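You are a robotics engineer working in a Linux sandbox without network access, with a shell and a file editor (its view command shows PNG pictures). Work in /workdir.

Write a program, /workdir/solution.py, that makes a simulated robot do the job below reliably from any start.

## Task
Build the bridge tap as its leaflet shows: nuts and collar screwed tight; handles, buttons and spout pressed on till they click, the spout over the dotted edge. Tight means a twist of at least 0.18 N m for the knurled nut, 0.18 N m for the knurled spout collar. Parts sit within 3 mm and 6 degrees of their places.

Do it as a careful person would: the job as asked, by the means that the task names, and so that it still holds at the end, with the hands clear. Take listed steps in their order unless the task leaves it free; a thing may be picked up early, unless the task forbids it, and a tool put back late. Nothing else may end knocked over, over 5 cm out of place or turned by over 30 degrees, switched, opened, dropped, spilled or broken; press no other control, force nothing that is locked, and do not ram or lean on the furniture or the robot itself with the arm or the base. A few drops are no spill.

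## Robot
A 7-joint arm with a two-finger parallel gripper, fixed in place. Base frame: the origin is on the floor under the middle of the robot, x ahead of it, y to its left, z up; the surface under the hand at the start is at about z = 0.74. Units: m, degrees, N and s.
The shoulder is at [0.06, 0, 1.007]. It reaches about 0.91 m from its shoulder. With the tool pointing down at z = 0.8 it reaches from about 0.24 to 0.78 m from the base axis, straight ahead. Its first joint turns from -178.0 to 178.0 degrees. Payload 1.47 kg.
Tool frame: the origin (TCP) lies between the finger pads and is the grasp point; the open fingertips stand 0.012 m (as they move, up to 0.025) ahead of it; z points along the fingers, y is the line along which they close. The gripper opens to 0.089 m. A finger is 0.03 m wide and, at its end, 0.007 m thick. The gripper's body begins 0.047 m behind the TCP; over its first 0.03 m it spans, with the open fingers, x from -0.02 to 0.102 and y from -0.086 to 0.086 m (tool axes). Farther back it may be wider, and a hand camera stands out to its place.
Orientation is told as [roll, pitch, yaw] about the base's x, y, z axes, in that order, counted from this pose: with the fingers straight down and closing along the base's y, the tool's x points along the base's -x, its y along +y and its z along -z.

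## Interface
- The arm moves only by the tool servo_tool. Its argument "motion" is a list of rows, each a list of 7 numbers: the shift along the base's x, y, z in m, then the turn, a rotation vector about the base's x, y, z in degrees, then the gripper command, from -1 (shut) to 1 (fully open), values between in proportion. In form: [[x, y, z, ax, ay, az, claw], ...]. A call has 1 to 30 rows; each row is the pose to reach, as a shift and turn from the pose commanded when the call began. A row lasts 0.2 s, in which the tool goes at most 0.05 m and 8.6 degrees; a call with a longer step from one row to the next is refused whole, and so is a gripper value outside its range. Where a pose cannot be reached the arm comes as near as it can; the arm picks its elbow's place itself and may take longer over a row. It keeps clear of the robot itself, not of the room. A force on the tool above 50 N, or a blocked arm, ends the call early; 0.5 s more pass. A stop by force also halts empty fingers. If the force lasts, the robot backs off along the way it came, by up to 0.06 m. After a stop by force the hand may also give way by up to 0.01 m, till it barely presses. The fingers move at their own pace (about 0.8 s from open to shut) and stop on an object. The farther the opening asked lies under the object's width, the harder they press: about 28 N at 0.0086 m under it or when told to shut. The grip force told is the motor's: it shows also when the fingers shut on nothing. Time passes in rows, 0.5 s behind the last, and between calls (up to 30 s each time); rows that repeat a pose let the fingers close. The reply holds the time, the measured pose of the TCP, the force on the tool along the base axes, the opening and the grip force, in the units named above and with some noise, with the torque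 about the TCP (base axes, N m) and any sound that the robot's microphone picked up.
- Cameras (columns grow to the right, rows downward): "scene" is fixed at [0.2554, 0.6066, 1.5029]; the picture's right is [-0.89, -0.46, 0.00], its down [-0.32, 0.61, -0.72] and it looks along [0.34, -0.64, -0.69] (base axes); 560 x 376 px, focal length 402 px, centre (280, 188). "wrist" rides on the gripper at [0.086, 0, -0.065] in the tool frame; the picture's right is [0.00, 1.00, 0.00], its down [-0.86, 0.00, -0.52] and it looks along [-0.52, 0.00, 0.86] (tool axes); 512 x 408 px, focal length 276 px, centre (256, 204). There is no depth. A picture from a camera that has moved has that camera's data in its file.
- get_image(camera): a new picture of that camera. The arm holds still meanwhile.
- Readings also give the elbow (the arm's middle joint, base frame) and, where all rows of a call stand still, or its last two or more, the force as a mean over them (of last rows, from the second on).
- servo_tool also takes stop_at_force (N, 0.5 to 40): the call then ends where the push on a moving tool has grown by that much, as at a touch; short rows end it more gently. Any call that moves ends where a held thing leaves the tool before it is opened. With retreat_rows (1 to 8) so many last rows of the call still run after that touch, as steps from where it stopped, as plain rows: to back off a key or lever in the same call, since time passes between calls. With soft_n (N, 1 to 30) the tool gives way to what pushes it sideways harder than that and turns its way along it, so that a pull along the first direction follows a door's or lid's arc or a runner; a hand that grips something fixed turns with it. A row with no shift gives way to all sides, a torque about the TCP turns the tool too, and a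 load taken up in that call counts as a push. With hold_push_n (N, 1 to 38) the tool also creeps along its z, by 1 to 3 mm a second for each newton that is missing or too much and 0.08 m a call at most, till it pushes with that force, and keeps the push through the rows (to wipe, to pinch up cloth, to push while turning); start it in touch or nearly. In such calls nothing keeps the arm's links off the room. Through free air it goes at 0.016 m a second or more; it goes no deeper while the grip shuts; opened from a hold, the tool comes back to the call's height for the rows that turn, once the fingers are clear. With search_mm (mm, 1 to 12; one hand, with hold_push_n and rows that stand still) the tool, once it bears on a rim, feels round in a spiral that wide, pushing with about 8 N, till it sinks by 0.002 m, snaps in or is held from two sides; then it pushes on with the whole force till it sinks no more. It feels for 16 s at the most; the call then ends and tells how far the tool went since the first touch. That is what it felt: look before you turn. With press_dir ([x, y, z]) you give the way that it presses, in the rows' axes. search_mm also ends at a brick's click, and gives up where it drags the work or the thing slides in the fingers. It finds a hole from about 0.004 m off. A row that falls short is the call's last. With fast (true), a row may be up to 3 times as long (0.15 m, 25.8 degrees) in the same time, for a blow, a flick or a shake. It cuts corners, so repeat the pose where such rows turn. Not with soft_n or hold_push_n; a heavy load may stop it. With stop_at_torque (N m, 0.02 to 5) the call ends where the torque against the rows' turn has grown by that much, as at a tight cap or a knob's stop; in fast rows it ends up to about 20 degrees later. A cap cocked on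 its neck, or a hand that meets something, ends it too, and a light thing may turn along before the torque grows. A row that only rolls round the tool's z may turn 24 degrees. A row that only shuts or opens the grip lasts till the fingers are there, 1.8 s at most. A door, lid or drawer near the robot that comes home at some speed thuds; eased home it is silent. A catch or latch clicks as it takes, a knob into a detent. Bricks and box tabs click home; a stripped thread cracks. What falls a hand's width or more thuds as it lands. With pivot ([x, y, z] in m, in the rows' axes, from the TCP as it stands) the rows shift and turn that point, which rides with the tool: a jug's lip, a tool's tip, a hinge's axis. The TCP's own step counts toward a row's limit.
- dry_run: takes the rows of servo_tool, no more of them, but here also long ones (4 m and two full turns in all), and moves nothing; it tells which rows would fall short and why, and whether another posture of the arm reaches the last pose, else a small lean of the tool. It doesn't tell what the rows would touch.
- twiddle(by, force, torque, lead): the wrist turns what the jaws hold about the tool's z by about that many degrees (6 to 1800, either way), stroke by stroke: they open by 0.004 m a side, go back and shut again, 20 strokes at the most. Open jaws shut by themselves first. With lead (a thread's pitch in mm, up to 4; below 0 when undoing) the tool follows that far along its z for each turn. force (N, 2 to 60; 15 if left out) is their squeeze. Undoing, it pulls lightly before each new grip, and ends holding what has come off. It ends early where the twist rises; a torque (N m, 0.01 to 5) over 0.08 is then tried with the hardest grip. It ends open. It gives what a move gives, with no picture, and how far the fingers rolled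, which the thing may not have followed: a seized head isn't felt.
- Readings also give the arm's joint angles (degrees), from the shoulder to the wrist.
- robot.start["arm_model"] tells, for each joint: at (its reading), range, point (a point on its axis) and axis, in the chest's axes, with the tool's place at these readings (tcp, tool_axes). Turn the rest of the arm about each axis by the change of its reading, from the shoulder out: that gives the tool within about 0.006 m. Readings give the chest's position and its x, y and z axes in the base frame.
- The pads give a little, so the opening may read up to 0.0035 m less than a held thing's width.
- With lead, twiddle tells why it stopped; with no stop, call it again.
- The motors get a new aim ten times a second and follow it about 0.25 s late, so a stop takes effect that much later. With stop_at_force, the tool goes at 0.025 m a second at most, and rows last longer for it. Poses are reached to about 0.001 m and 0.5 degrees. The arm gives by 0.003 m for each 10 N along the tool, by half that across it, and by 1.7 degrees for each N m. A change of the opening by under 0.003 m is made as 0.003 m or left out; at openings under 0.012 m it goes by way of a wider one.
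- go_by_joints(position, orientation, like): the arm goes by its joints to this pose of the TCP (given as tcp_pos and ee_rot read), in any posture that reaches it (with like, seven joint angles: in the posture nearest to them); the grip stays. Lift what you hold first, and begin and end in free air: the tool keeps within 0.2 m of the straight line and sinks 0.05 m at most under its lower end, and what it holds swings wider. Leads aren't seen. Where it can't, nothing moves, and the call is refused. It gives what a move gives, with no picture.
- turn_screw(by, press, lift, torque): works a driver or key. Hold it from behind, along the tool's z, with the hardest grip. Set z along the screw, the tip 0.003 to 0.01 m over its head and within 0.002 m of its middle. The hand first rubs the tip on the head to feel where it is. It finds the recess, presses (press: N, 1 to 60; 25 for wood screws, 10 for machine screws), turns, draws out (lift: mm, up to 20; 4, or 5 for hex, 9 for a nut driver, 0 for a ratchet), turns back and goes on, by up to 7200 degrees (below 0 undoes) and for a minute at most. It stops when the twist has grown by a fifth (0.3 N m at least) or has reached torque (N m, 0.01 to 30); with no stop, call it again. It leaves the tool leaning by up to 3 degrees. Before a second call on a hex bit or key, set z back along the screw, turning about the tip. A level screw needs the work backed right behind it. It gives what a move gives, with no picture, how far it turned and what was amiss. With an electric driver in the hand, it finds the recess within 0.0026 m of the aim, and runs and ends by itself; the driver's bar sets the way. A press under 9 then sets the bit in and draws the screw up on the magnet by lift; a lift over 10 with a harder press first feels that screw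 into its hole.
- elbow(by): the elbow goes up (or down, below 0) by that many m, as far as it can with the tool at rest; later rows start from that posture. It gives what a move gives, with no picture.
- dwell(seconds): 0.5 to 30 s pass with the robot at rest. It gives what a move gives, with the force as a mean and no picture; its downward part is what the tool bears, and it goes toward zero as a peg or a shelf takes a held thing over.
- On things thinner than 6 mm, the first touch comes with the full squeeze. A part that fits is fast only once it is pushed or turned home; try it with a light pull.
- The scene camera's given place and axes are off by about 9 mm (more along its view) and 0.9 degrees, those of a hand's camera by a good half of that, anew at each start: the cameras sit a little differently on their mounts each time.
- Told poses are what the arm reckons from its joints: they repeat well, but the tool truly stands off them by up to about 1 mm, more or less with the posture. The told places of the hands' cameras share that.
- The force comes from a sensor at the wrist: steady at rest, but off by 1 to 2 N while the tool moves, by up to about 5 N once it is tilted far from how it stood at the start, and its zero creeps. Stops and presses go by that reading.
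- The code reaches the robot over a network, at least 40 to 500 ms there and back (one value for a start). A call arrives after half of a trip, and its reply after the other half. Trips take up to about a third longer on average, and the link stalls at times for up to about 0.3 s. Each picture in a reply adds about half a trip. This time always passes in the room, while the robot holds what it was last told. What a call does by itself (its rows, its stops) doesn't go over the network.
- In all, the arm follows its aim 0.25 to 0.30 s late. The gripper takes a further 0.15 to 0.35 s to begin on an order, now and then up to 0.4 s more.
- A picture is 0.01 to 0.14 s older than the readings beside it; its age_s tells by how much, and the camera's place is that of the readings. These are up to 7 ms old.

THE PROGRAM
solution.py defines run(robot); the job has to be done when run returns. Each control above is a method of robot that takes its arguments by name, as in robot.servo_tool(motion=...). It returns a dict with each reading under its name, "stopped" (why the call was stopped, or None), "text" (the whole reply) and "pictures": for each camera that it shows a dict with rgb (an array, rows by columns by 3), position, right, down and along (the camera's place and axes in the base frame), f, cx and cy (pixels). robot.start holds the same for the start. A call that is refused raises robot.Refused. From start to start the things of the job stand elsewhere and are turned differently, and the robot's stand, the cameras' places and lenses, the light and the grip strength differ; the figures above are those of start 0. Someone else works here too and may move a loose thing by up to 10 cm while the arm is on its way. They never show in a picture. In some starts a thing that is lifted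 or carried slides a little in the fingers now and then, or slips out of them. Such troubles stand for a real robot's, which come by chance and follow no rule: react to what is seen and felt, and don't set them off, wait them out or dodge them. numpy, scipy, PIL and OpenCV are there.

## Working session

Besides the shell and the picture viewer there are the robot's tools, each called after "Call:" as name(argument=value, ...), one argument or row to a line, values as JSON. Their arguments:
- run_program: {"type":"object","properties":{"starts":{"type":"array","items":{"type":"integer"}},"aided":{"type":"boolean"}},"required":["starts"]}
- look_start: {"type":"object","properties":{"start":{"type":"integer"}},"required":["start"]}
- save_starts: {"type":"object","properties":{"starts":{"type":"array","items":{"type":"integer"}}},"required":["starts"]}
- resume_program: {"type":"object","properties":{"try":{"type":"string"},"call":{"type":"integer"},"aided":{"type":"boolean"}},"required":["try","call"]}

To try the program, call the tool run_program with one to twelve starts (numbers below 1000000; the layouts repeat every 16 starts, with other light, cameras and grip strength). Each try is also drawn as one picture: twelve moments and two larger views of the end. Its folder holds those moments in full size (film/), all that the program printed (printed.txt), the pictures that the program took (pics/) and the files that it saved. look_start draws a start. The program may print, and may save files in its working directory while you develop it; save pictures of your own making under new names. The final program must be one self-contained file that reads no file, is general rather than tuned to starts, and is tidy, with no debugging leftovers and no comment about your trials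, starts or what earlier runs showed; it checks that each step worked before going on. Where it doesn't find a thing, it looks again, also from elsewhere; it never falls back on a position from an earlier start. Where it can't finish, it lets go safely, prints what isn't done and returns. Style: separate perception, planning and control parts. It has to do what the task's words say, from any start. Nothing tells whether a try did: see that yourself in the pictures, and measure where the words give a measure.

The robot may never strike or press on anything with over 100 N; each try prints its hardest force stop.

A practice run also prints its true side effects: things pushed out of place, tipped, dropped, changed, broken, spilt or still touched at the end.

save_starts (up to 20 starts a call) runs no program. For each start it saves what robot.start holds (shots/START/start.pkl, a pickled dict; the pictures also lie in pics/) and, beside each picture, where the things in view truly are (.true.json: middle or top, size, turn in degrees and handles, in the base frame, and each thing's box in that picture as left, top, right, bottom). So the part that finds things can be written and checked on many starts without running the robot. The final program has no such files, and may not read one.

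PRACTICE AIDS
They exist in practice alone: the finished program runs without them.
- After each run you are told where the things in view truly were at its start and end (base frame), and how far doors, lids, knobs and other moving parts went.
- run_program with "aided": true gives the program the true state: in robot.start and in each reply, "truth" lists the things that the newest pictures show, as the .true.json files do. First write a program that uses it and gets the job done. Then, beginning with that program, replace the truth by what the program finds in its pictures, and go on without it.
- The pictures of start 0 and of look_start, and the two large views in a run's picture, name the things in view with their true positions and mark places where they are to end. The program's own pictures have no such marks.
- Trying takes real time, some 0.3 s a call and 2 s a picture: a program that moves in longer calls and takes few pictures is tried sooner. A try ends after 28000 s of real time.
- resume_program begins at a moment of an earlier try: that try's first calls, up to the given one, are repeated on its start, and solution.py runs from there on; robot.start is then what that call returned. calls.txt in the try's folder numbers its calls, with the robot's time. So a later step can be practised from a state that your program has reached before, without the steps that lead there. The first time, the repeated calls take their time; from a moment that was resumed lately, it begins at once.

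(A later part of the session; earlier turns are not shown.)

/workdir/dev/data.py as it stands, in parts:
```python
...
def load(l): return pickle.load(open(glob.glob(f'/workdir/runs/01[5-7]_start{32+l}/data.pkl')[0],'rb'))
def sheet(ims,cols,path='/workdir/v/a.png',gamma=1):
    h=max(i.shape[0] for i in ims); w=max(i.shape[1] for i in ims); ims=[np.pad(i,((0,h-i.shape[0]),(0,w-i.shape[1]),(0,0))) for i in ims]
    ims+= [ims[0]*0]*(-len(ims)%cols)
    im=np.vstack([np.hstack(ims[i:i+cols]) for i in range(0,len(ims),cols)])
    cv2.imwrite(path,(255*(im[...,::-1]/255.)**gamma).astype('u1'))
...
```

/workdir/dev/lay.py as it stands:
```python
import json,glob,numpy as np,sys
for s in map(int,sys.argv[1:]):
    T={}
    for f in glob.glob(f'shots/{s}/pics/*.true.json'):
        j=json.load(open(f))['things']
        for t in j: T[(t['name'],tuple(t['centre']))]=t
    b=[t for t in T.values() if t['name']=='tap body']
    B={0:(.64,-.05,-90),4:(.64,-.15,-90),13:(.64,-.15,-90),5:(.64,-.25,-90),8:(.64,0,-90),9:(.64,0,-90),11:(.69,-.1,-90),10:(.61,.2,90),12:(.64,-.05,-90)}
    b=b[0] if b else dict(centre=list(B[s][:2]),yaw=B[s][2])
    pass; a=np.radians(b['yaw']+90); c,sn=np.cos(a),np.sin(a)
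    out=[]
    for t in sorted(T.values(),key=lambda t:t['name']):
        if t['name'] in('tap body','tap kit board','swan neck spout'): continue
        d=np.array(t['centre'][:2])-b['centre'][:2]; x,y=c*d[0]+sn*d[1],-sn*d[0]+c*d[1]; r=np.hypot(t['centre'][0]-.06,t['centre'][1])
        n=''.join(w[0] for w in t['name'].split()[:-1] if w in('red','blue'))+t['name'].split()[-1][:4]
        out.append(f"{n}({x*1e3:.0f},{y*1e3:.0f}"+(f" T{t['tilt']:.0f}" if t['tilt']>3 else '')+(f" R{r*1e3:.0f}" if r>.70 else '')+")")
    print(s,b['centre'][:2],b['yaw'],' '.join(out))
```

```bash
cd /workdir; cat src/30_view.py src/34_body.py src/36_search.py
```

```text
# ======================================================================================
# Perception
# ======================================================================================

class Camera:
    """The wrist camera's mounting error: its true pose is the told one times `correction`."""

    def __init__(self):
        self.correction = np.eye(4)


class View:
    """A wrist picture with the tool pose and opening at which it was taken."""

    def __init__(self, picture, camera, tool, opening):
        self.rgb = np.asarray(picture["rgb"], np.float32) / 255
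        self.told = shift_by(picture["position"])
        self.told[:3, :3] = Rotation.from_matrix(
            np.transpose([picture["right"], picture["down"], picture["along"]])).as_matrix()
        self.focal = picture["f"]
        self.centre = np.array([picture["cx"], picture["cy"]]) - 0.5
        self.camera, self.tool, self.opening = camera, tool, opening

    @property
    def pose(self):
        return self.told @ self.camera.correction

    def pixels(self, local):
        """Pixel positions of points given in the camera's frame."""
        return self.centre + self.focal * local[..., :2] / np.maximum(local[..., 2:], 0.01)

    def project(self, points):
        pose = self.pose
        return self.pixels((points - position(pose)) @ pose[:3, :3])

    def on_level(self, pixels, height):
        """Where the rays through the pixels meet a level plane."""
        pose = self.pose
        rays = np.concatenate([(pixels - self.centre) / self.focal, np.ones_like(pixels[..., :1])], -1) @ pose[:3, :3].T
        return position(pose) + rays * ((height - pose[2, 3]) / np.minimum(rays[..., 2:], -0.05))

    def shows(self, points, solids=()):
        """Which points are in the picture, and hidden neither by the fingers nor by the solids."""
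        pixels = self.project(points)
        shown = ((pixels > 3) & (pixels < np.array(self.rgb.shape[1::-1]) - 4)).all(-1)
        offsets = position(self.pose) - points
        rays = points[..., None, :] + offsets[..., None, :] * np.linspace(0.16, 0.97, 50)[:, None] ** 2
        fingers = [solid.moved(self.tool) for solid in finger_solids(self.opening)]
        return shown & (distance_to(fingers + list(solids), rays, 0.005).min(-1) > 0.001)

    @cached_property
    def smooth(self):
        return blurred(self.rgb, 0.7)

    @cached_property
    def free(self):
        """1 where the picture is not covered by the fingers, else 0."""
        mask = np.ones(self.rgb.shape[:2], np.uint8)
        for solid in finger_solids(self.opening):
            corners = self.project(solid.moved(self.tool).corners())
            cv2.fillConvexPoly(mask, cv2.convexHull(corners.round().astype(np.int32)), 0)
        return cv2.erode(mask, np.ones((7, 7), np.uint8)).astype(np.float32)

    @cached_property
    def tones(self):
        """Redness and blueness, both counted from the colour of the wood, and brightness; all logarithmic."""
        logs = np.log(blurred(self.rgb, 1.0) + 0.03)
        hues = logs[..., ::2] - logs[..., 1:2]
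        wood = np.array([0.14, -0.19])
        for reach in (0.14, 0.07):
            near = hues[::4, ::4][norm(hues[::4, ::4] - wood) < reach]
            wood = np.median(near, 0) if len(near) > 500 else wood
        return hues[..., 0] - wood[0], hues[..., 1] - wood[1], logs.mean(2)

    @cached_property
    def finishes(self):
        """For each finish, how much each pixel speaks for it (up to 1) or against it (down to -1)."""
        redness, blueness, brightness = self.tones
        red, blue = ramp(redness + 0.4 * blueness, 0.12, 0.32), ramp(blueness - redness, 0.45, 0.7)
        brass = ramp(-blueness, 0.13, 0.3) * (1 - red)
        coloured = np.maximum.reduce([red, blue, brass])
        grey = ramp(blueness - redness, 0.07, 0.19) * (1 - coloured)
        white, black = ramp(brightness, -1.2, -0.7), ramp(-brightness, 1.15, 1.55) * (1 - coloured)
        votes = {HIDDEN: 0 * grey, RED: 2 * red - 1, BLUE: 2 * blue - 1, BRASS: 2 * brass - 1,
                 CHROME: 1.6 * grey - 0.6 - 0.4 * coloured, MIRRORED_WOOD: 0.1 - 0.5 * grey - 0.6 * coloured,
                 WHITE: grey * (0.7 + 1.3 * white) - 1,
                 BLACK: black * (1 + grey) - 1 + 0.4 * grey * (1 - black)}
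        return np.stack([votes[finish] * self.free for finish in sorted(votes)]).astype(np.float32)

    @cached_property
    def edges(self):
        """Edges as vectors at twice their angle, about 1 long on a clear edge, for each of BLURS."""
        redness, blueness, _ = self.tones
        channels = np.dstack([np.log(self.smooth.mean(2) + 0.1), 0.9 * redness, 0.9 * blueness]).astype(np.float32)
        dx, dy = (cv2.Sobel(channels, -1, *order, scale=1 / 8) for order in ((1, 0), (0, 1)))
        energy = (dx * dx + dy * dy).sum(2)
        scale = self.free / (0.55 * energy + 0.9 * blurred(energy, 2) + 0.03 ** 2)
        sharp = np.dstack([(dx * dx - dy * dy).sum(2) * scale, 2 * (dx * dy).sum(2) * scale])
        return [blurred(sharp, blur) * np.hypot(1, blur / 1.6) for blur in BLURS]


BLURS = np.array([0.4, 1.2, 2.2, 3.6])      # pixels


def blurred(image, sigma):
    return cv2.GaussianBlur(image, (0, 0), sigma)


def ramp(values, low, high):
    return np.clip((values - low) / (high - low), 0, 1)


def sample(image, pixels):
    """Values of the image at the pixel positions; zero outside it."""
    flat = np.ascontiguousarray(pixels, np.float32).reshape(-1, pixels.shape[-2], 2)
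    values = cv2.remap(image, flat, None, cv2.INTER_LINEAR)
    return values.reshape(pixels.shape[:-1] + image.shape[2:])


@dataclass
class EdgeMatch:
    """Model edge points, and for each the nearby line in a picture on which it should lie."""
    view: View
    points: np.ndarray
    targets: np.ndarray
    normals: np.ndarray
    weights: np.ndarray
    anchor: np.ndarray = None      # the model's pose, if that is known and not to be fitted

    def misses(self, pose):
        pixels = self.view.project(apply(pose if self.anchor is None else self.anchor, self.points))
        return ((pixels - self.targets) * self.normals).sum(1)


def match_edges(view, points, tangents, pose, reach, solids=None):
    """Searches across each edge of a model, up to `reach` pixels, for the strongest step in colour."""
    if solids is not None:
        shown = view.shows(apply(pose, points), solids)
        points, tangents = points[shown], tangents[shown]
    if not len(points):
        return EdgeMatch(view, points, *np.zeros((2, 0, 2)), np.zeros(0))
    pixels = view.project(apply(pose, points))
    along = unit(view.project(apply(pose, points + MM * tangents)) - pixels)
    normals = along[:, ::-1] * [1, -1]
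    offsets = np.arange(-reach - 1, reach + 1.1, 0.5)
    lines = pixels[:, None] + normals[:, None] * offsets[:, None]
    profile = sum(sample(view.smooth, lines + side * along[:, None]) for side in (-1.2, 0, 1.2)) / 3
    steps = norm(profile[:, 2:] - profile[:, :-2]) / (profile[:, 1:-1].mean(2) + 0.25)
    before, middle, after = steps[:, :-2], steps[:, 1:-1], steps[:, 2:]
    merit = np.where((middle >= before) & (middle > after), np.sqrt(middle), 0) * np.exp(-(offsets[2:-2] / reach) ** 2)
    best = np.arange(len(points)), merit.argmax(1)
    bend = np.minimum(before[best] - 2 * middle[best] + after[best], -1e-6)
    found = offsets[2:-2][best[1]] + np.clip(0.25 * (before[best] - after[best]) / bend, -0.25, 0.25)
    weights = (merit[best] > 0) * middle[best] ** 2 / (middle[best] ** 2 + 0.08 ** 2)
    return EdgeMatch(view, points, pixels + normals * found[:, None], normals, weights)


def fit_edges(match_all, pose_of, spreads, reaches):
    """Finds parameters, near zero by their spreads, at which a model's edges lie on those of the pictures.

    pose_of(parameters) gives the model's pose; match_all(pose, reach) gives its EdgeMatch in each picture.
    Returns the parameters and the share of the visible edges that was found in place.
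    """
    spreads = np.asarray(spreads, float)
    scaled = np.zeros(len(spreads))
    for reach in reaches:
        matches = match_all(pose_of(scaled * spreads), reach)
        weights = np.concatenate([match.weights for match in matches])

        def misses(values):
            pose = pose_of(values * spreads)
            return np.concatenate([match.misses(pose) for match in matches])

        base = left = misses(scaled)
        slopes = np.stack([(misses(scaled + 0.01 * step) - base) / 0.01 for step in np.eye(len(scaled))], -1)
        for _ in range(6):
            trust = weights / (1 + (left / (0.3 * reach + 0.1)) ** 2) ** 2
            change = -np.linalg.solve(slopes.T @ (slopes * trust[:, None]) + 2 * np.eye(len(scaled)),
                                      slopes.T @ (trust * base) + 2 * scaled)
            left = base + slopes @ change
        scaled = scaled + change
    return scaled * spreads, np.sum(weights * (np.abs(left) < 0.8)) / max(len(left), 1)


def colour_spots(view, colour):
    """Centres and areas, in pixels, of the red or the blue spots in a picture."""
    red, green, blue = np.moveaxis(view.smooth + 0.04, -1, 0)
    mask = (red > 1.55 * green) & (green < 1.25 * blue) if colour == RED else (blue > 1.4 * red) & (blue > 1.15 * green)
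    _, _, stats, centres = cv2.connectedComponentsWithStats(mask.astype(np.uint8))
    areas = stats[1:, cv2.CC_STAT_AREA]
    return centres[1:][areas > 12], areas[areas > 12]


def body_matches(views, pose, reach, solids=()):
    solids = [solid.moved(pose) for solid in BODY_SOLIDS] + list(solids)
    return [match_edges(view, *BODY_EDGES, pose, reach, solids) for view in views]


def fit_body(views, pose, reaches, spreads, solids=()):
    """The body's pose, shifted and turned about z to suit the pictures, and the share of its edges found."""
    def pose_of(values):
        return nudged(pose, [*values[:3], 0, 0, values[3]])

    values, share = fit_edges(lambda trial, reach: body_matches(views, trial, reach, solids), pose_of, spreads, reaches)
    return pose_of(values), share


def find_body(views, height):
    """Looks for a red and a blue dot the right distance apart with the body's edges around them."""
    spots = {colour: [] for colour in DOTS}
    for colour, view in product(DOTS, views):
        for spot in view.on_level(colour_spots(view, colour)[0], height + DOTS[colour][2]):
            if all(norm(spot - known) > 0.008 for known, _ in spots[colour]):
                spots[colour].append((spot, view))
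    best, best_share = None, 0.3
    for (red, red_view), (blue, blue_view) in product(spots[RED], spots[BLUE]):
        span = red - blue
        if abs(norm(span) - norm(DOTS[RED] - DOTS[BLUE])) < 0.022:
            pose = (shift_by((red + blue) / 2) @ turn(Z, np.degrees(np.arctan2(-span[0], span[1])))
                    @ shift_by(-(DOTS[RED] + DOTS[BLUE]) / 2))
            share = np.mean([fit_body([view], pose, (6, 4, 2, 1.5), (0.008, 0.008, 0.008, 3))[1]
                             for view in {red_view, blue_view}])
            if share > best_share:
                best, best_share = pose, share
    return best


def calibrate(camera, views, body):
    """Fits the camera's mounting together with the body's pose; returns that pose and the share of edges found.

    The dots give a first fit and the body's edges the fine one. Pictures from an upright tool can't
    tell the camera's place along the tool, so the fingertips are used for that.
    """
    spreads = np.array([0.005] * 3 + [0.6] * 3 + [0.01] * 3 + [2])
    along_tool = (inverse(views[0].told) @ views[0].tool)[:3, 2]

    def pose_of(values):
        camera.correction = nudged(np.eye(4), values[:6])
        return nudged(body, [*values[6:9], 0, 0, values[9]])

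    spots = [(view, DOTS[colour], colour_spots(view, colour)[0]) for view in views for colour in DOTS]

    def dot_misses(scaled):
        pose = pose_of(scaled * spreads)
        misses = [found - view.project(apply(pose, dot)) for view, dot, found in spots if len(found)]
        return np.concatenate([miss[norm(miss).argmin()] for miss in misses] + [scaled])

    scaled = np.zeros(len(spreads))
    for softness in (10, 3):
        scaled = least_squares(dot_misses, scaled, loss="cauchy", f_scale=softness).x
    start = scaled * spreads
    start += fit_edges(lambda pose, reach: body_matches(views, pose, reach),
                       lambda values: pose_of(start + values), spreads, (6, 4, 3))[0]

    def finger_matches(reach):
        return [replace(match_edges(view, *fingertip_edges(view.opening), view.tool, reach), anchor=view.tool)
                for view in views]

    def finger_fit(values):
        pose_of(values)
        return sum(np.sum(match.weights * np.exp(-match.misses(None) ** 2 / 2)) for match in finger_matches(2))

    start = max((start + np.r_[offset * along_tool, 0, 0, 0, 0, 0, -offset, 0]
                 for offset in np.arange(-0.02, 0.02, 0.0007)), key=finger_fit)
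    values, share = fit_edges(lambda pose, reach: body_matches(views, pose, reach) + finger_matches(reach),
                              lambda values: pose_of(start + values), spreads, (3, 2, 1.5, 1.5))
    return pose_of(start + values), share


def evidence(shape, poses, view, blur):
    """How well the picture bears out the shape at each of the poses, in millimetres of matching edge."""
    local = (inverse(view.pose) @ poses).astype(np.float32)
    middles = apply(local, shape.middle[None])[:, 0]
    toward_camera = -(middles[:, None] @ local[:, :3, :3])[:, 0]
    table, index = shape.outlines, (toward_camera @ shape.DIRECTIONS.T).argmax(1)
    points = apply(local, table.points[index])
    tangents = table.tangents[index] @ np.swapaxes(local[:, :3, :3], 1, 2)
    du, dv = (tangents[..., i] - tangents[..., 2] * points[..., i] / points[..., 2] for i in (0, 1))
    level = np.abs(BLURS - blur * view.focal / np.median(middles[:, 2])).argmin()
    found = sample(view.edges[level], view.pixels(points))
    edges = ((found[..., 0] * (dv * dv - du * du) - 2 * found[..., 1] * du * dv) / (du * du + dv * dv + 1e-6)).mean(1)
    height, width = view.free.shape
    u, v = np.moveaxis(view.pixels(apply(local, table.face_points[index])).round().astype(int), -1, 0)
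    inside = (u >= 0) & (u < width) & (v >= 0) & (v < height)
    finishes = table.finishes[index]
    mirrors_ground = (table.reflections[index] @ poses[:, 2, :3, None])[..., 0] < 0
    finishes = np.where((finishes == CHROME) & mirrors_ground, MIRRORED_WOOD, finishes)
    faces = (view.finishes[finishes, v.clip(0, height - 1), u.clip(0, width - 1)] * inside).mean(1)
    return (edges - EDGE_COST) * table.length[index] / MM + FACE_WORTH * faces * table.area[index] / MM ** 2

EDGE_COST=0.15
FACE_WORTH=0.1

def gap_under(kind, poses, ground):
    """How far the kind floats over the ground at each pose; negative where it would sink in."""
    return distance_to(ground, apply(poses, kind.shape.hull), 0.03).min(1)


def resting(kind, poses, ground):
    """The poses set down on each level of the ground, as far as the kind can lie there."""
    lowest = apply(poses, kind.shape.hull)[..., 2].min(1)
    poses = np.concatenate([shift(z=solid.pose[2, 3] + solid.half[2] - lowest) @ poses for solid in ground
                            if solid.distance(position(poses) * [1, 1, 0] + solid.pose[2, 3] * Z).min() < 0.02])
    return poses[np.abs(gap_under(kind, poses, ground)) < 0.004]


def climb(merit, poses, pivot, stages, freedom=np.ones(6)):
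    """Improves the best of the poses by random trials about a pivot in their own frame; returns the very best.

    merit(poses, blur) scores poses. Each stage gives the blur, how many poses go on, and the trials' spread.
    """
    random = np.random.default_rng(0)
    for blur, count, shift_spread, turn_spread in stages:
        poses = poses[np.argsort(-merit(poses, blur))[:count]]
        for _ in range(2):
            steps = random.normal(size=(len(poses), max(14, 96 // count), 6)) * freedom
            steps *= [shift_spread] * 3 + [turn_spread] * 3
            steps[:, 0] = 0
            trials = nudged(poses[:, None] @ shift_by(pivot), steps) @ shift_by(-pivot)
            scores = merit(trials.reshape(-1, 4, 4), blur).reshape(len(poses), -1)
            poses = trials[np.arange(len(poses)), scores.argmax(1)]
    best = scores.max(1).argmax()
    return poses[best], scores[best].max()


STAGES = [(0.002, 14, 0.0015, 8), (0.0012, 6, 0.001, 5), (0.0006, 3, 0.0005, 3), (0.0003, 1, 0.0003, 2)]


def recognise(kind, views, spot, ground, reach=0.008):
    """The pose near the spot in which the kind best explains the pictures, and the evidence for it."""
    axes = sphere_directions(70)
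    axes = np.concatenate([[Z, -Z], axes])
    if kind.reversible:
        axes = axes[axes[:, 2] > 0]
    spins = turn(Z, np.arange(0, kind.period, 22.5) if kind.period else [0])
    attitudes = (turn_onto(Z, axes)[:, None] @ spins).reshape(-1, 4, 4)
    x, y = grid(*[np.arange(-reach, reach + MM, 0.004)] * 2)
    places = shift(x + spot[0], y + spot[1], spot[2])[np.hypot(x, y) < reach + MM]
    seeds = resting(kind, (places[:, None] @ attitudes).reshape(-1, 4, 4) @ shift_by(-kind.shape.middle), ground)

    def merit(poses, blur):
        unrest = np.maximum(np.abs(gap_under(kind, poses, ground)) - 0.0015, 0) / MM
        return np.mean([evidence(kind.shape, poses, view, blur) for view in views], 0) - 4 * unrest

    return climb(merit, seeds, kind.shape.middle, STAGES)


def part_matches(kind, views, pose, reach, solids=()):
    matches = []
    for view in views:
        outline = kind.shape.outline(unit(apply(inverse(pose), position(view.pose)[None])[0] - kind.shape.middle))
        matches.append(match_edges(view, outline.points, outline.tangents, pose, reach, solids))
    return matches


def fit_part(kind, views, pose, spreads, reaches=(2, 1.5, 1.5), solids=()):
    """The pose refined on the pictures' edges, free by the spreads, and the share of the kind's edges found."""
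    middle = shift_by(kind.shape.middle)

    def pose_of(values):
        return nudged(pose @ middle, values) @ inverse(middle)

    values, share = fit_edges(lambda trial, reach: part_matches(kind, views, trial, reach, solids),
                              pose_of, spreads, reaches)
    return pose_of(values), share
```

```bash
cd /workdir; cat src/50_kinematics.py src/55_paths.py src/70_control.py; cat dev/base.py dev/data.py
```

```text
# ======================================================================================
# Planning
# ======================================================================================

class Kinematics:
    """The arm's geometry as the robot tells it. Postures are solved with the elbow up."""

    ELBOW_UP = np.array([0.0, 35, 0, 80, 0, 65, 0])
    LEAST_BEND = 35      # the elbow is kept this far from straight

    def __init__(self, start):
        model = start["arm_model"]
        chest = shift_by(start["chest position"])
        tool = shift_by(model["tcp"])
        tool[:3, :3] = Rotation.from_matrix(np.transpose(model["tool_axes"])).as_matrix()
        self.tool = chest @ tool
        self.rest = np.array(model["at"], float)
        self.limits = np.array(model["range"], float) + [4, -4]
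        self.axes = unit(model["axis"])
        self.points = apply(chest, np.array(model["point"], float))
        self.shoulder = self.points[1]

    def forward(self, joints):
        """Tool poses, and a point on each joint's axis and its direction, for rows of joint angles."""
        chain = np.tile(np.eye(4), (len(joints), 1, 1))
        points, axes = [], []
        for point, axis, angles in zip(self.points, self.axes, (joints - self.rest).T):
            points.append(chain[:, :3, :3] @ point + position(chain))
            axes.append(chain[:, :3, :3] @ axis)
            link = turn(axis, angles)
            link[:, :3, 3] = point - link[:, :3, :3] @ point
            chain = chain @ link
        return chain @ self.tool, np.stack(points, 1), np.stack(axes, 1)

    def jacobian(self, joints):
        """Tool poses, and the tool's shift and turn for each radian of each joint."""
        poses, points, axes = self.forward(joints)
        columns = np.concatenate([np.cross(axes, position(poses)[:, None] - points), axes], -1)
        return poses, np.swapaxes(columns, 1, 2)

    def guess(self, poses):
        """Rough joint angles: the arm swung toward each pose, and the hand rolled to suit it."""
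        joints = np.tile(self.ELBOW_UP, (len(poses), 1))
        left = inverse(self.forward(joints[:1])[0])
        offsets = position(poses) - self.shoulder
        joints[:, 0] = np.degrees(np.arctan2(offsets[:, 1], offsets[:, 0]))
        left = left @ turn(Z, -joints[:, 0]) @ poses
        joints[:, 6] = np.degrees(np.arctan2(left[:, 1, 0] - left[:, 0, 1], left[:, 0, 0] + left[:, 1, 1]))
        return joints

    def solve(self, poses):
        """Joint angles for the poses, and which of the poses can be reached."""
        joints = self.guess(poses)
        weights = np.array([1, 1, 1, 0.3, 0.3, 0.3])
        for _ in range(16):
            reached, jacobian = self.jacobian(joints)
            errors = step_between(reached, poses) * weights
            errors[:, 3:] = np.radians(errors[:, 3:])
            jacobian = jacobian * weights[:, None]
            jacobian[:, :, 2] = 0
            transposed = np.swapaxes(jacobian, 1, 2)
            change = np.degrees(transposed @ np.linalg.solve(jacobian @ transposed + 2e-4 * np.eye(6),
                                                             errors[..., None]))[..., 0]
            joints += change * np.minimum(1, 25 / (np.abs(change).max(1, keepdims=True) + 1e-9))
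            joints[:, 3] = np.maximum(joints[:, 3], self.LEAST_BEND)
        joints[:, 6] = wrapped(joints[:, 6])
        within = ((joints > self.limits[:, 0]) & (joints < self.limits[:, 1])).all(1)
        return joints, within & (norm(errors) < 0.0005)

    def link_spheres(self, joints):
        """Centres and radii of spheres that cover the upper arm, the forearm and the wrist."""
        _, points, axes = self.forward(joints)
        shoulder, upper, elbow, wrist, flange = (points[:, i] for i in (1, 2, 3, 5, 6))
        centres = [shoulder + (upper - shoulder) * share for share in (0.35, 0.5, 0.65, 0.8, 1.0)]
        centres += [elbow] + [wrist - axes[:, 4] * back for back in np.arange(0, 0.33, 0.04)] + [flange]
        return np.stack(centres, 1), np.array([0.058] * 6 + [0.052] * 10)

    def may_reach(self, poses):
        """A quick test that weeds out most poses that are too far away."""
        flange = position(poses) - 0.247 * axis_of(poses) - self.shoulder
        along = (flange * axis_of(poses)).sum(-1)
        across = np.sqrt(np.maximum(norm(flange) ** 2 - along ** 2, 0))
        return np.hypot(across - 0.076, along) < 0.65


class Pathfinder:
    """Finds postures, viewpoints and paths that keep the arm and the hand clear of the scene."""

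    MARGIN = 0.018

    def __init__(self, kinematics, scene):
        self.kinematics = kinematics
        self.scene = scene

    def clearance(self, joints, poses, points, solids):
        """How far the arm's links and the given tool points stay from the solids, for each pose."""
        centres, radii = self.kinematics.link_spheres(joints)
        links = (distance_to(solids, centres, 0.1) - radii).min(1)
        tool = apply(poses, points)
        above_unknown = tool[..., 2].min(1) - self.scene.unknown_below
        return np.minimum.reduce([links, distance_to(solids, tool, 0.03).min(1), above_unknown])

    def usable(self, poses, points, solids, margin):
        """Which poses can be reached with that much room around the given tool points."""
        good = self.kinematics.may_reach(poses)
        if good.any():
            joints, reached = self.kinematics.solve(poses[good])
            if reached.any():
                reached[reached] = self.clearance(joints[reached], poses[good][reached], points, solids) > margin
            good[good] = reached
        return good

    def viewpoint(self, target, distance, points, joints, earlier=(), slant=30, subject=None):
        """A tool pose that shows the target from about that distance and slant, unlike earlier sight lines."""
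        yaw, pitch, bearing, stretch = grid(np.arange(0, 360, 15), (-30, -15, 0, 15, 30, 45, 60),
                                            (6, 18, 32), (1, 1.2, 1.5, 1.9, 2.4))
        poses = turn(Z, yaw) @ turn(Y, pitch) @ DOWN
        sights = axis_of(poses @ turn(Y, -bearing))
        cameras = target - sights * (distance * stretch)[:, None]
        poses = placed_at(poses, cameras - poses[:, :3, :3] @ CAMERA_PLACE)
        cost = (np.abs(angle_between(sights, -Z) - slant) / 15 + np.abs(pitch) / 40 + np.abs(bearing - 28) / 60
                + 3 * (stretch - 1) + np.abs(self.kinematics.guess(poses)[:, 6] - joints[6]) / 200)
        for sight in earlier:
            cost += 4 * np.maximum(0, 1 - angle_between(sights, sight) / 42)
        rays = target - sights[:, None] * np.arange(0.03, distance, 0.006)[:, None]
        cost += 400 * np.maximum(0, 0.014 - distance_to(self.scene.solids(subject), rays).min(1))
        solids = self.scene.solids()
        for batch in by_cost(cost, self.kinematics.may_reach(poses)):
            good = self.usable(poses[batch], points, solids, self.MARGIN)
            if good.any():
                return poses[batch[good][0]]
        return None

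    def route(self, joints, goal, points, solids):
        """Joint angles to pass through on the way to the goal pose, or None."""
        start = self.kinematics.forward(joints[None])[0][0]
        poses = np.concatenate([[start, goal], self._refuges(start), self._refuges(goal)])
        nodes, good = self.kinematics.solve(poses)
        if not good[1]:
            return None
        nodes[0] = joints
        room = self.clearance(nodes, poses, points, solids)
        good = good & (room > self.MARGIN / 2)
        good[:2] = True
        nodes, poses, room = nodes[good], poses[good], np.minimum(room[good], self.MARGIN)
        lengths = (norm(position(poses)[:, None] - position(poses)) + 0.06
                   + norm((nodes[:, None] - nodes)[..., 3:]) / 1500)
        checked = set()
        while True:
            total, before = dijkstra(lengths, indices=0, return_predecessors=True)
            if np.isinf(total[1]):
                return None
            chain = [1]
            while chain[0] != 0:
                chain.insert(0, before[chain[0]])
            edges = [edge for edge in zip(chain, chain[1:]) if edge not in checked]
            if not edges:
                return nodes[chain]
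            for a, b in edges:
                checked.add((a, b))
                if not self._is_free(nodes[a], nodes[b], room[a], room[b], points, solids):
                    lengths[a, b] = lengths[b, a] = np.inf
                    break

    def _refuges(self, pose):
        """Poses behind, above and robot-ward of a pose, through which a path may lead."""
        inward = unit((self.kinematics.shoulder - position(pose)) * [1, 1, 0])
        upright = placed_at(turn_onto(axis_of(pose), -Z) @ pose, position(pose))
        rise, pull = grid((0.03, 0.06, 0.1, 0.15, 0.21, 0.28, 0.34), (0, 0.4, 0.9))
        lifts = shift_by(rise[:, None] * (Z + pull[:, None] * inward))
        backs = pose @ shift(z=-np.array([0.02, 0.05, 0.1, 0.16]))
        return np.concatenate([backs, lifts @ pose] + [lifts[9:] @ upright] * bool(tilt_of(pose) < 170))

    def _is_free(self, a, b, room_a, room_b, points, solids):
        """Whether a straight move of the joints keeps the margin, which may taper toward tight ends."""
        levers = np.array([0.8, 0.8, 0.5, 0.55, 0.3, 0.3, 0.11])
        count = int(norm(np.radians(b - a) * levers) / 0.012) + 3
        joints = np.linspace(a, b, count)
        poses = self.kinematics.forward(joints)[0]
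        gone = np.r_[0, np.cumsum(norm(np.diff(position(poses), axis=0)))]
        needed = np.minimum(room_a + 0.15 * gone, room_b + 0.15 * (gone[-1] - gone))
        needed = np.minimum(needed, self.MARGIN) - 0.0015
        for first in range(0, count, 12):
            part = slice(first, first + 12)
            if (self.clearance(joints[part], poses[part], points, solids) < needed[part]).any():
                return False
        return True


def by_cost(cost, allowed=True, size=32):
    """Batches of indices, the cheapest first."""
    order = np.argsort(cost)
    order = order[np.broadcast_to(allowed, cost.shape)[order]]
    return [order[first:first + size] for first in range(0, len(order), size)]


# ======================================================================================
# Control
# ======================================================================================

class Arm:
    """The robot's controls in terms of poses. `aim` follows the pose last commanded."""

    def __init__(self, robot, kinematics):
        self.robot = robot
        self.kinematics = kinematics
        self.reading = robot.start
        self.aim = self.pose
        self.asked_opening = self.opening
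        self.clicked = False

    @property
    def pose(self):
        pose = shift_by(self.reading["tcp_pos"])
        pose[:3, :3] = Rotation.from_euler("xyz", self.reading["ee_rot"], degrees=True).as_matrix()
        return pose @ DOWN

    @property
    def joints(self):
        return np.array(self.reading["joint angles"], float)

    @property
    def opening(self):
        return self.reading["gripper_width"]

    @property
    def force(self):
        return np.array(self.reading.get("mean force", self.reading["force"]), float)

    def _note(self, reading):
        self.reading = reading
        self.clicked |= any(line.startswith("heard") and ("snap" in line or "click" in line)
                            for line in reading["text"].splitlines())

    def follow(self, waypoints, goal):
        """Goes through the joint waypoints to the goal pose, in hops that stay close to the planned path."""
        hops = []
        for a, b in zip(waypoints, waypoints[1:]):
            count = int(max(np.abs(b - a)[:6].max() / 40, abs(b - a)[6] / 170)) + 1
            hops.extend(np.linspace(a, b, count + 1)[1:])
        poses = self.kinematics.forward(np.array(hops))[0]
        poses[-1] = goal
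        for joints, pose in zip(hops, poses):
            angles = Rotation.from_matrix((pose @ DOWN)[:3, :3]).as_euler("xyz", degrees=True)
            try:
                self._note(self.robot.go_by_joints(position=position(pose).tolist(), orientation=angles.tolist(),
                                                   like=joints.tolist()))
                self.aim = pose
            except self.robot.Refused:
                self.slide(pose, 0.03)
            if self.reading["stopped"]:
                self.aim = self.pose
                raise Setback(f"the arm was stopped on its way: {self.reading['stopped']}")

    def slide(self, goal, stride=0.01, guard=None, hold=0):
        """Goes straight to the goal, stride by stride. With a guard force, tells whether it touched on the way."""
        whole = step_between(self.aim, goal)
        count = int(max(norm(whole[:3]) / stride, norm(whole[3:]) / 6)) + 1
        poses = nudged(self.aim, whole * np.r_[np.arange(1, count + 1) / count, np.ones(hold)][:, None])
        claw = float(np.clip(2 * self.asked_opening / FULL_OPENING - 1, -1, 1))
        options = {"stop_at_force": guard} if guard else {}
        for first in range(0, len(poses), 30):
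            start, batch = self.aim, poses[first:first + 30]
            rows = [step + [claw] for step in step_between(start, batch).tolist()]
            self._note(self.robot.servo_tool(motion=rows, **options))
            self.aim = batch[-1]
            if self.reading["stopped"] or "out of reach" in self.reading["text"]:
                step = step_between(start, batch[-1])
                share = (position(self.pose) - position(start)) @ step[:3] / max(step[:3] @ step[:3], 1e-12)
                self.aim = nudged(start, step * np.clip(share, 0, 1))
                if guard and "as much as was asked" in (self.reading["stopped"] or ""):
                    return True
                self.aim = self.pose
                raise Setback(f"a straight move fell short: {self.reading['stopped'] or 'out of reach'}")
        return False

    def rest(self, rows=3):
        """Holds still till the readings are steady."""
        self.slide(self.aim, hold=rows - 1)

    def open_to(self, opening):
        self.asked_opening = opening
        self.slide(self.aim)

    def picture(self, camera="wrist"):
        return self.robot.get_image(camera=camera)["pictures"][camera]

import sys,glob,time,pickle
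sys.path.insert(0,'/workdir/dev')
def _load(names,g):
    for f in sorted(glob.glob('/workdir/src/*.py')):
        if int(f.split('/')[-1][:2]) in names: exec(compile(open(f).read(),f,'exec'),g)
_load(range(100),globals())
from data import *
np.set_printoptions(precision=3,suppress=True,linewidth=170)
def views(d,cam,tag): return [View(s,cam,s['tool'],s['opening']) for s in d['shots'] if s['tag'].startswith(tag)]
def overlay(v,c,pts,half=.034,n=260,g=.75):
    C=v.pose; z=unit(c-position(C)); x=unit(np.cross(z,Z)); y=np.cross(z,x)
    a,b=np.meshgrid(np.linspace(-half,half,n),np.linspace(-half,half,n))
    im=cv2.remap(v.rgb,v.project(c+a[...,None]*x+b[...,None]*y).astype('f4'),None,cv2.INTER_CUBIC); im=(255*np.clip(im,0,1)**g).astype('u1')
    for P,col in pts:
        r=P-position(C); r=r*(norm(c-position(C))/(r@z))[:,None]; uv=(np.c_[r@x,r@y]+half)/(2*half)*(n-1)
        for u in uv: cv2.circle(im,tuple(np.round(u*16).astype(int).tolist()),10,col,-1,cv2.LINE_AA,4)
    return im
KIND={'valve seat':SEAT,'red tap cartridge':RED_CARTRIDGE,'blue tap cartridge':BLUE_CARTRIDGE,'knurled nut':NUT,'valve shroud':SHROUD,'cross handle':HANDLE,'red index button':RED_BUTTON,'blue index button':BLUE_BUTTON,'spout bush':BUSH,'knurled spout collar':COLLAR}
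def calibrated(l):
    d=load(l); cam=Camera(); cam.correction,d['body']=pickle.load(open('/workdir/v/cal.pkl','rb'))[l]; return d,cam
def truth_at(s,t):
    "the true entry for part t when picture s was taken (it may have been moved)"
    c=[u for u in s['truth'] if u['name']==t['name'] and norm(np.subtract(u['centre'],t['centre']))<.003]
    return c[0] if c else None
def ground_of(B): return [s.moved(B) for s in(box((-900,900),(-900,900),(-112,-12)),box((-125,125),(-370,370),(-40,0)),box((-54,54),(-129,129),(0,50)))]
def show(v,k,T,half=.034,n=200):
    o=k.shape.outline(unit(apply(inverse(T),position(v.pose)[None])[0]-k.shape.middle)); return overlay(v,apply(T,k.shape.middle[None])[0],[(apply(T,o.points),(0,255,0))],half,n)
import glob,pickle,numpy as np,cv2
def load(l): return pickle.load(open(glob.glob(f'/workdir/runs/01[5-7]_start{32+l}/data.pkl')[0],'rb'))
def sheet(ims,cols,path='/workdir/v/a.png',gamma=1):
    h=max(i.shape[0] for i in ims); w=max(i.shape[1] for i in ims); ims=[np.pad(i,((0,h-i.shape[0]),(0,w-i.shape[1]),(0,0))) for i in ims]
    ims+= [ims[0]*0]*(-len(ims)%cols)
    im=np.vstack([np.hstack(ims[i:i+cols]) for i in range(0,len(ims),cols)])
    cv2.imwrite(path,(255*(im[...,::-1]/255.)**gamma).astype('u1'))
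def crop(s,c,half=.034,n=240,corr=np.eye(4)):
    C=np.eye(4); C[:3,:3]=np.c_[s['right'],s['down'],s['along']]; C[:3,3]=s['position']; C=C@corr
    z=np.array(c)-C[:3,3]; z/=np.linalg.norm(z); x=np.cross(z,[0,0,1.]); x/=np.linalg.norm(x); y=np.cross(z,x)
    a,b=np.meshgrid(np.linspace(-half,half,n),np.linspace(-half,half,n)); P=(np.array(c)+a[...,None]*x+b[...,None]*y-C[:3,3])@C[:3,:3]
    return cv2.remap(s['rgb'],(P[...,0]/P[...,2]*s['f']+255.5).astype('f4'),(P[...,1]/P[...,2]*s['f']+203.5).astype('f4'),cv2.INTER_CUBIC)
```

```bash
cd /workdir; cat dev/collect.py; cat dev/t_leaf.py; cat dev/exp.py
```

```text
# data collection with a world made from the saved truth
import sys,glob,json,pickle,time,os
src=''.join(open(f'/workdir/src/{n}.py').read() for n in('00_head','10_geometry','25_hand','50_kinematics','55_paths','70_control'))
exec(src)
CAMERA_PLACE=np.array([0.0863,0,-0.0646])
BODY={i:(.64,-.05,0) for i in range(16)}; BODY.update({4:(.64,-.15,0),13:(.64,-.15,0),5:(.64,-.25,0),8:(.64,0,0),9:(.64,0,0),11:(.69,-.1,0),15:(.64,.05,0),7:(.417,-.488,-45),10:(.61,.2,180)})
def truth(l):
    T={}
    for f in glob.glob(f'/workdir/shots/{l}/pics/*.true.json'):
        for t in json.load(open(f))['things']: T[(t['name'],tuple(t['centre']))]=t
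    return [t for t in T.values() if not t['name'].startswith(('tap ','swan'))]
class Sc:
    def __init__(s,l):
        s.B=shift(*BODY[l][:2])@turn(Z,BODY[l][2]); s.parts=truth(l); s.unknown_below=0
        sheet=Solid(shift(.24,-.093 if l==10 else 0,.8725)@turn(Y,27),np.array([.004,.225 if l==10 else .32,.15]))
        s.fixed=[box((-2000,2000),(-2000,2000),(0,740))]+[x.moved(s.B) for x in [box((-125,125),(-370,370),(740,752)),box((-55,55),(-130,130),(752,800)),box((-22,22),(-112,112),(800,877)),
          box((68,108),(-340,-190),(752,972)),sheet,box((-100,300),(-700,-420),(740,830))]]
        s.ps=[cylinder(max(t['size'])*500,(740,t['foot_top_z'][1]*1000),t['centre'][0]*1000,t['centre'][1]*1000) for t in s.parts]
    def solids(s,subject=None): return s.fixed+[p for i,p in enumerate(s.ps) if i!=subject]
def layout(start):
    for l in range(16):
        a={(t['name'],tuple(t['centre'])) for t in truth(l)}; b={(t['name'],tuple(t['centre'])) for t in start['truth']}
        if len(a&b)>5: return l
def run(robot):
    sys.stdout=open('log.txt','w',buffering=1)
    l=layout(robot.start); sc=Sc(l); k=Kinematics(robot.start); pf=Pathfinder(k,sc); arm=Arm(robot,k); shots=[]
    print('layout',l,len(sc.parts))
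    def look(t,d,tag,**kw):
        t0=time.process_time(); pts=hand_points(arm.opening); P=pf.viewpoint(np.array(t),d,pts,arm.joints,**kw)
        if P is None: print(tag,'no view'); return
        w=pf.route(arm.joints,P,pts,sc.solids())
        if w is None: print(tag,'no route'); return
        t1=time.process_time(); r0=time.time(); arm.follow(w,P); arm.rest(); r1=time.time()
        r=robot.get_image(camera='wrist'); p=r['pictures']['wrist']
        shots.append(dict(p,tag=tag,tool=arm.pose,opening=arm.opening,joints=arm.joints,truth=r['truth']))
        s=np.array(t)-p['position']
        print(tag,'d %.2f slant %.0f tilt %.0f'%(norm(s),angle_between(s,-Z),180-tilt_of(P)),len(w),'cpu %.2f move %.1f pic %.1f t %.0f'%(t1-t0,r1-r0,time.time()-r1,arm.reading['time_s']),np.round(step_between(P,arm.pose)*[1e3,1e3,1e3,1,1,1],1),'dq %.1f'%np.abs(arm.joints-w[-1]).max())
        return unit(s)
    B=lambda x,y,z:apply(sc.B,np.array([[x,y,z]]))[0]
    try:
        arm.slide(shift(z=max(0,1.12-arm.aim[2,3]))@arm.aim,0.03)
        sc.unknown_below=1.02
        for x,y in((0,0),(-.08,-.3),(.12,-.25),(.14,0),(.12,.25),(-.08,.3),(-.12,0)): look(B(x,y,.75),.4,'high',slant=5)
        sc.unknown_below=0
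        E=[]
        for y,d,sl in((0,.17,30),(0,.17,30),(0,.17,30),(.09,.14,10),(.09,.15,35),(-.09,.14,10),(-.09,.15,35),(0,.22,45)):
            s=look(B(0,y,.86),d,'cal',slant=sl,earlier=E[-3:]); E+=[s] if s is not None else []
        for x,y in[(-.09,y) for y in(-.34,-.17,0,.17,.34)]+[(.11,y) for y in(.34,.17,0,-.15,-.34)]: look(B(x,y,.75),.26,'mid',slant=10)
        order=sorted(range(len(sc.parts)),key=lambda i:(inverse(sc.B)@np.r_[sc.parts[i]['centre'],1])[1])
        for i in order:
            t=sc.parts[i]; E=[]
            if t['tilt']<3 and (i+l)%2 and np.hypot(t['centre'][0]-.06,t['centre'][1])<.72: continue
            for j in range(3):
                s=look(t['centre'],.16,f"close {i} {t['name']}",earlier=E,subject=i); E+=[s] if s is not None else []
        E=[]
        for j in range(3):
            s=look(B(.088,-.265,.87),.24,'spout',earlier=E,slant=45); E+=[s] if s is not None else []
    finally:
        pickle.dump(dict(layout=l,shots=shots,parts=sc.parts,B=sc.B,start=robot.start),open('data.pkl','wb'))
from base import *
TR={4:(.934,-.199,1),1:(.913,-.048,-3),5:(.928,-.309,-2),12:(.925,-.001,0),13:(.909,-.211,4),15:(.916,.117,-1),10:(.344,.293,177)}
ims=[]
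for l,(x,y,yaw) in TR.items():
    d,cam=calibrated(l); V=views(d,cam,'high')+views(d,cam,'mid'); sh=plate(148.5,210,WHITE,6); k=sh.creases.any(1); P,T=sh.points[k],sh.creases[k]
    L=shift(x,y,.74)@turn(Z,yaw); T0=L@shift(-.0965,0,0)@turn(Y,-63)@shift(.1485)
    f=lambda v:nudged(T0,v); v,q=fit_edges(lambda p,r:[match_edges(w,P,T,p,r,[]) for w in V],f,[.01]*3+[3]*3,(14,10,7,5,3,2)); R=inverse(L)@f(v)
    print(l,round(q,2),apply(R,np.array([[-.1485,0,0],[.1485,0,0]])).round(4).ravel(),tilt_of(R).round(1),(inverse(d['body'])@f(v)@shift(-.1485))[:3,3])
    if l in(4,10):
        for w in V[2:5]:
            im=(w.rgb*255).astype('u1')
            S=d['body']@shift(.088,-.21,.003)@turn(Z,-90); o=SPOUT.shape.outline(unit(apply(inverse(S),position(w.pose)[None])[0]-SPOUT.shape.middle))
            for p in w.project(np.r_[apply(f(v),P),apply(S,o.points[::2]),apply(d['body'],np.r_[box((68,108),(-230,-190),(0,35)).corners(),box((73,103),(-335,-305),(0,125)).corners()])]): cv2.circle(im,tuple(p.round().astype(int).tolist()),1,(0,255,0),-1)
            ims.append(im)
sheet(ims,3)
from lib1 import *
def tip(w): return 0.0591+0.055*np.sqrt(1-((w/2-0.009)/0.055)**2)+0.061-0.15
H=1.02
def pick(a,xy,zt,w,yaw=90,dbl=True):
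    x,y=xy[:2]; z=zt+tip(w)
    if a.p[2]<H: a.move([a.p[0],a.p[1],H])
    a.fix()
    r=np.hypot(x-.06,y); k=min(1,0.6/r)
    a.go([.06+(x-.06)*k,y*k,H],rot([0,0,yaw+90*dbl])); a.grip(w+0.012); a.move([x,y,0.86]); a.move([x,y,z],step=0.02,hold=1)
    if dbl:
        a.grip(0); a.grip(w+0.012); a.by([0,0,.04]); a.move(R=rot([0,0,yaw]),turn=20);a.move([x,y,z],step=0.02,hold=1)
    a.grip(0,v=True); a.move([x,y,0.86],step=0.02); a.move([.06+(x-.06)*k,y*k,H])
def over(a,xy,z,yaw=90):
    a.go([xy[0],xy[1],H],rot([0,0,yaw])); a.move([xy[0],xy[1],z],step=0.03,hold=2)
def f(a,t=''): print(t,a.last['time_s'],a.p,a.last['tcp_pos'],a.last['ee_rot'],a.last.get('mean force',a.last['force']),a.last['wrist_torque'],a.last['gripper_width'],a.last['stopped'] or '',[l for l in a.last['text'].split('\n') if 'ound' in l or 'click' in l or 'heard' in l] or '')
KP=np.array([1500,1500,1000,1000,1000,800,800.])
def give(a,F):
    p,R,W,Q=a.k.fk(a.q); J=np.c_[np.cross(W[0],p[0]-Q[0]),W[0]].T
    d=J@((J[:3].T@F)/KP); z=R[0][:,2]; d[:3]+=0.00015*F+0.00015*z*(z@F); return d
def touch(a,dz,F=3,step=0.002):
    p0,R=a.p.copy(),a.R; a.move(p0+[0,0,dz],step=step,stop_at_force=F) if False else None
    n=int(np.ceil(abs(dz)/step)); rows=[[0,0,dz*k/n,0,0,0,a.g] for k in range(1,n+1)]
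    a.last=a.r.servo_tool(motion=rows,stop_at_force=F); a.p=p0+[0,0,dz]
    if a.last['stopped']: a.p[2]=a.last['tcp_pos'][2]
    f(a,'touch')
def press(a,Fs,name=None,dst=None):
    p0,R0=a.p.copy(),a.R
    for F in Fs:
        d=give(a,np.array([0,0,-F])); p=np.r_[p0[:2],a.last['tcp_pos'][2]]
        a.move(p+d[:3],Rot.from_rotvec(d[3:]).as_matrix()@R0,step=0.003,hold=3); f(a,'F%d'%F)
        if name: a.tr(name,dst)
    a.move(np.r_[p0[:2],a.last['tcp_pos'][2]],R0,step=0.006,hold=2); f(a,'relax')
```

View /workdir/start0/pics/000_scene.png

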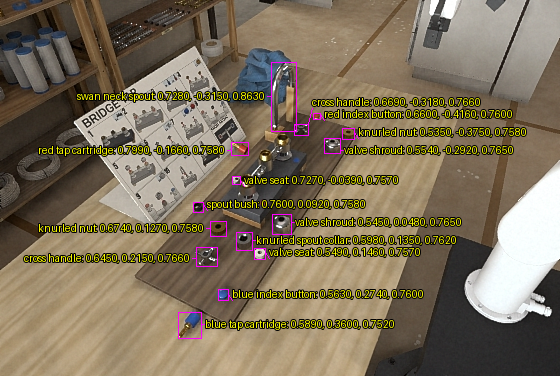

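```bash
cd /workdir/dev; cat > t_v.py <<'E'
from base import *
l=int(sys.argv[1]); d=load(l)
ims=[s['rgb'] for s in d['shots'] if s['tag'] in sys.argv[2:]]
for s in d['shots']:
    if s['tag'] in sys.argv[2:]: print(s['tag'],s['position'],s['along'])
sheet(ims[:12],3)
E
python3 t_v.py 4 high; python3 lay.py 4 10 0
```

```text
high [ 0.619 -0.114  1.148] [ 0.259 -0.445 -0.857]
high [ 0.601 -0.461  1.148] [-0.501  0.134 -0.855]
high [ 0.733 -0.295  1.218] [ 0.062 -0.233 -0.97 ]
high [ 0.795 -0.164  1.15 ] [-0.2    0.194 -0.961]
high [0.778 0.09  1.15 ] [-0.245  0.138 -0.96 ]
high [0.597 0.13  1.148] [-0.449  0.257 -0.856]
high [ 0.541 -0.186  1.148] [-0.262  0.448 -0.855]
4 [0.64, -0.15] -90 
10 [0.61, 0.2] 90 
0 [0.64, -0.05] -90 
```

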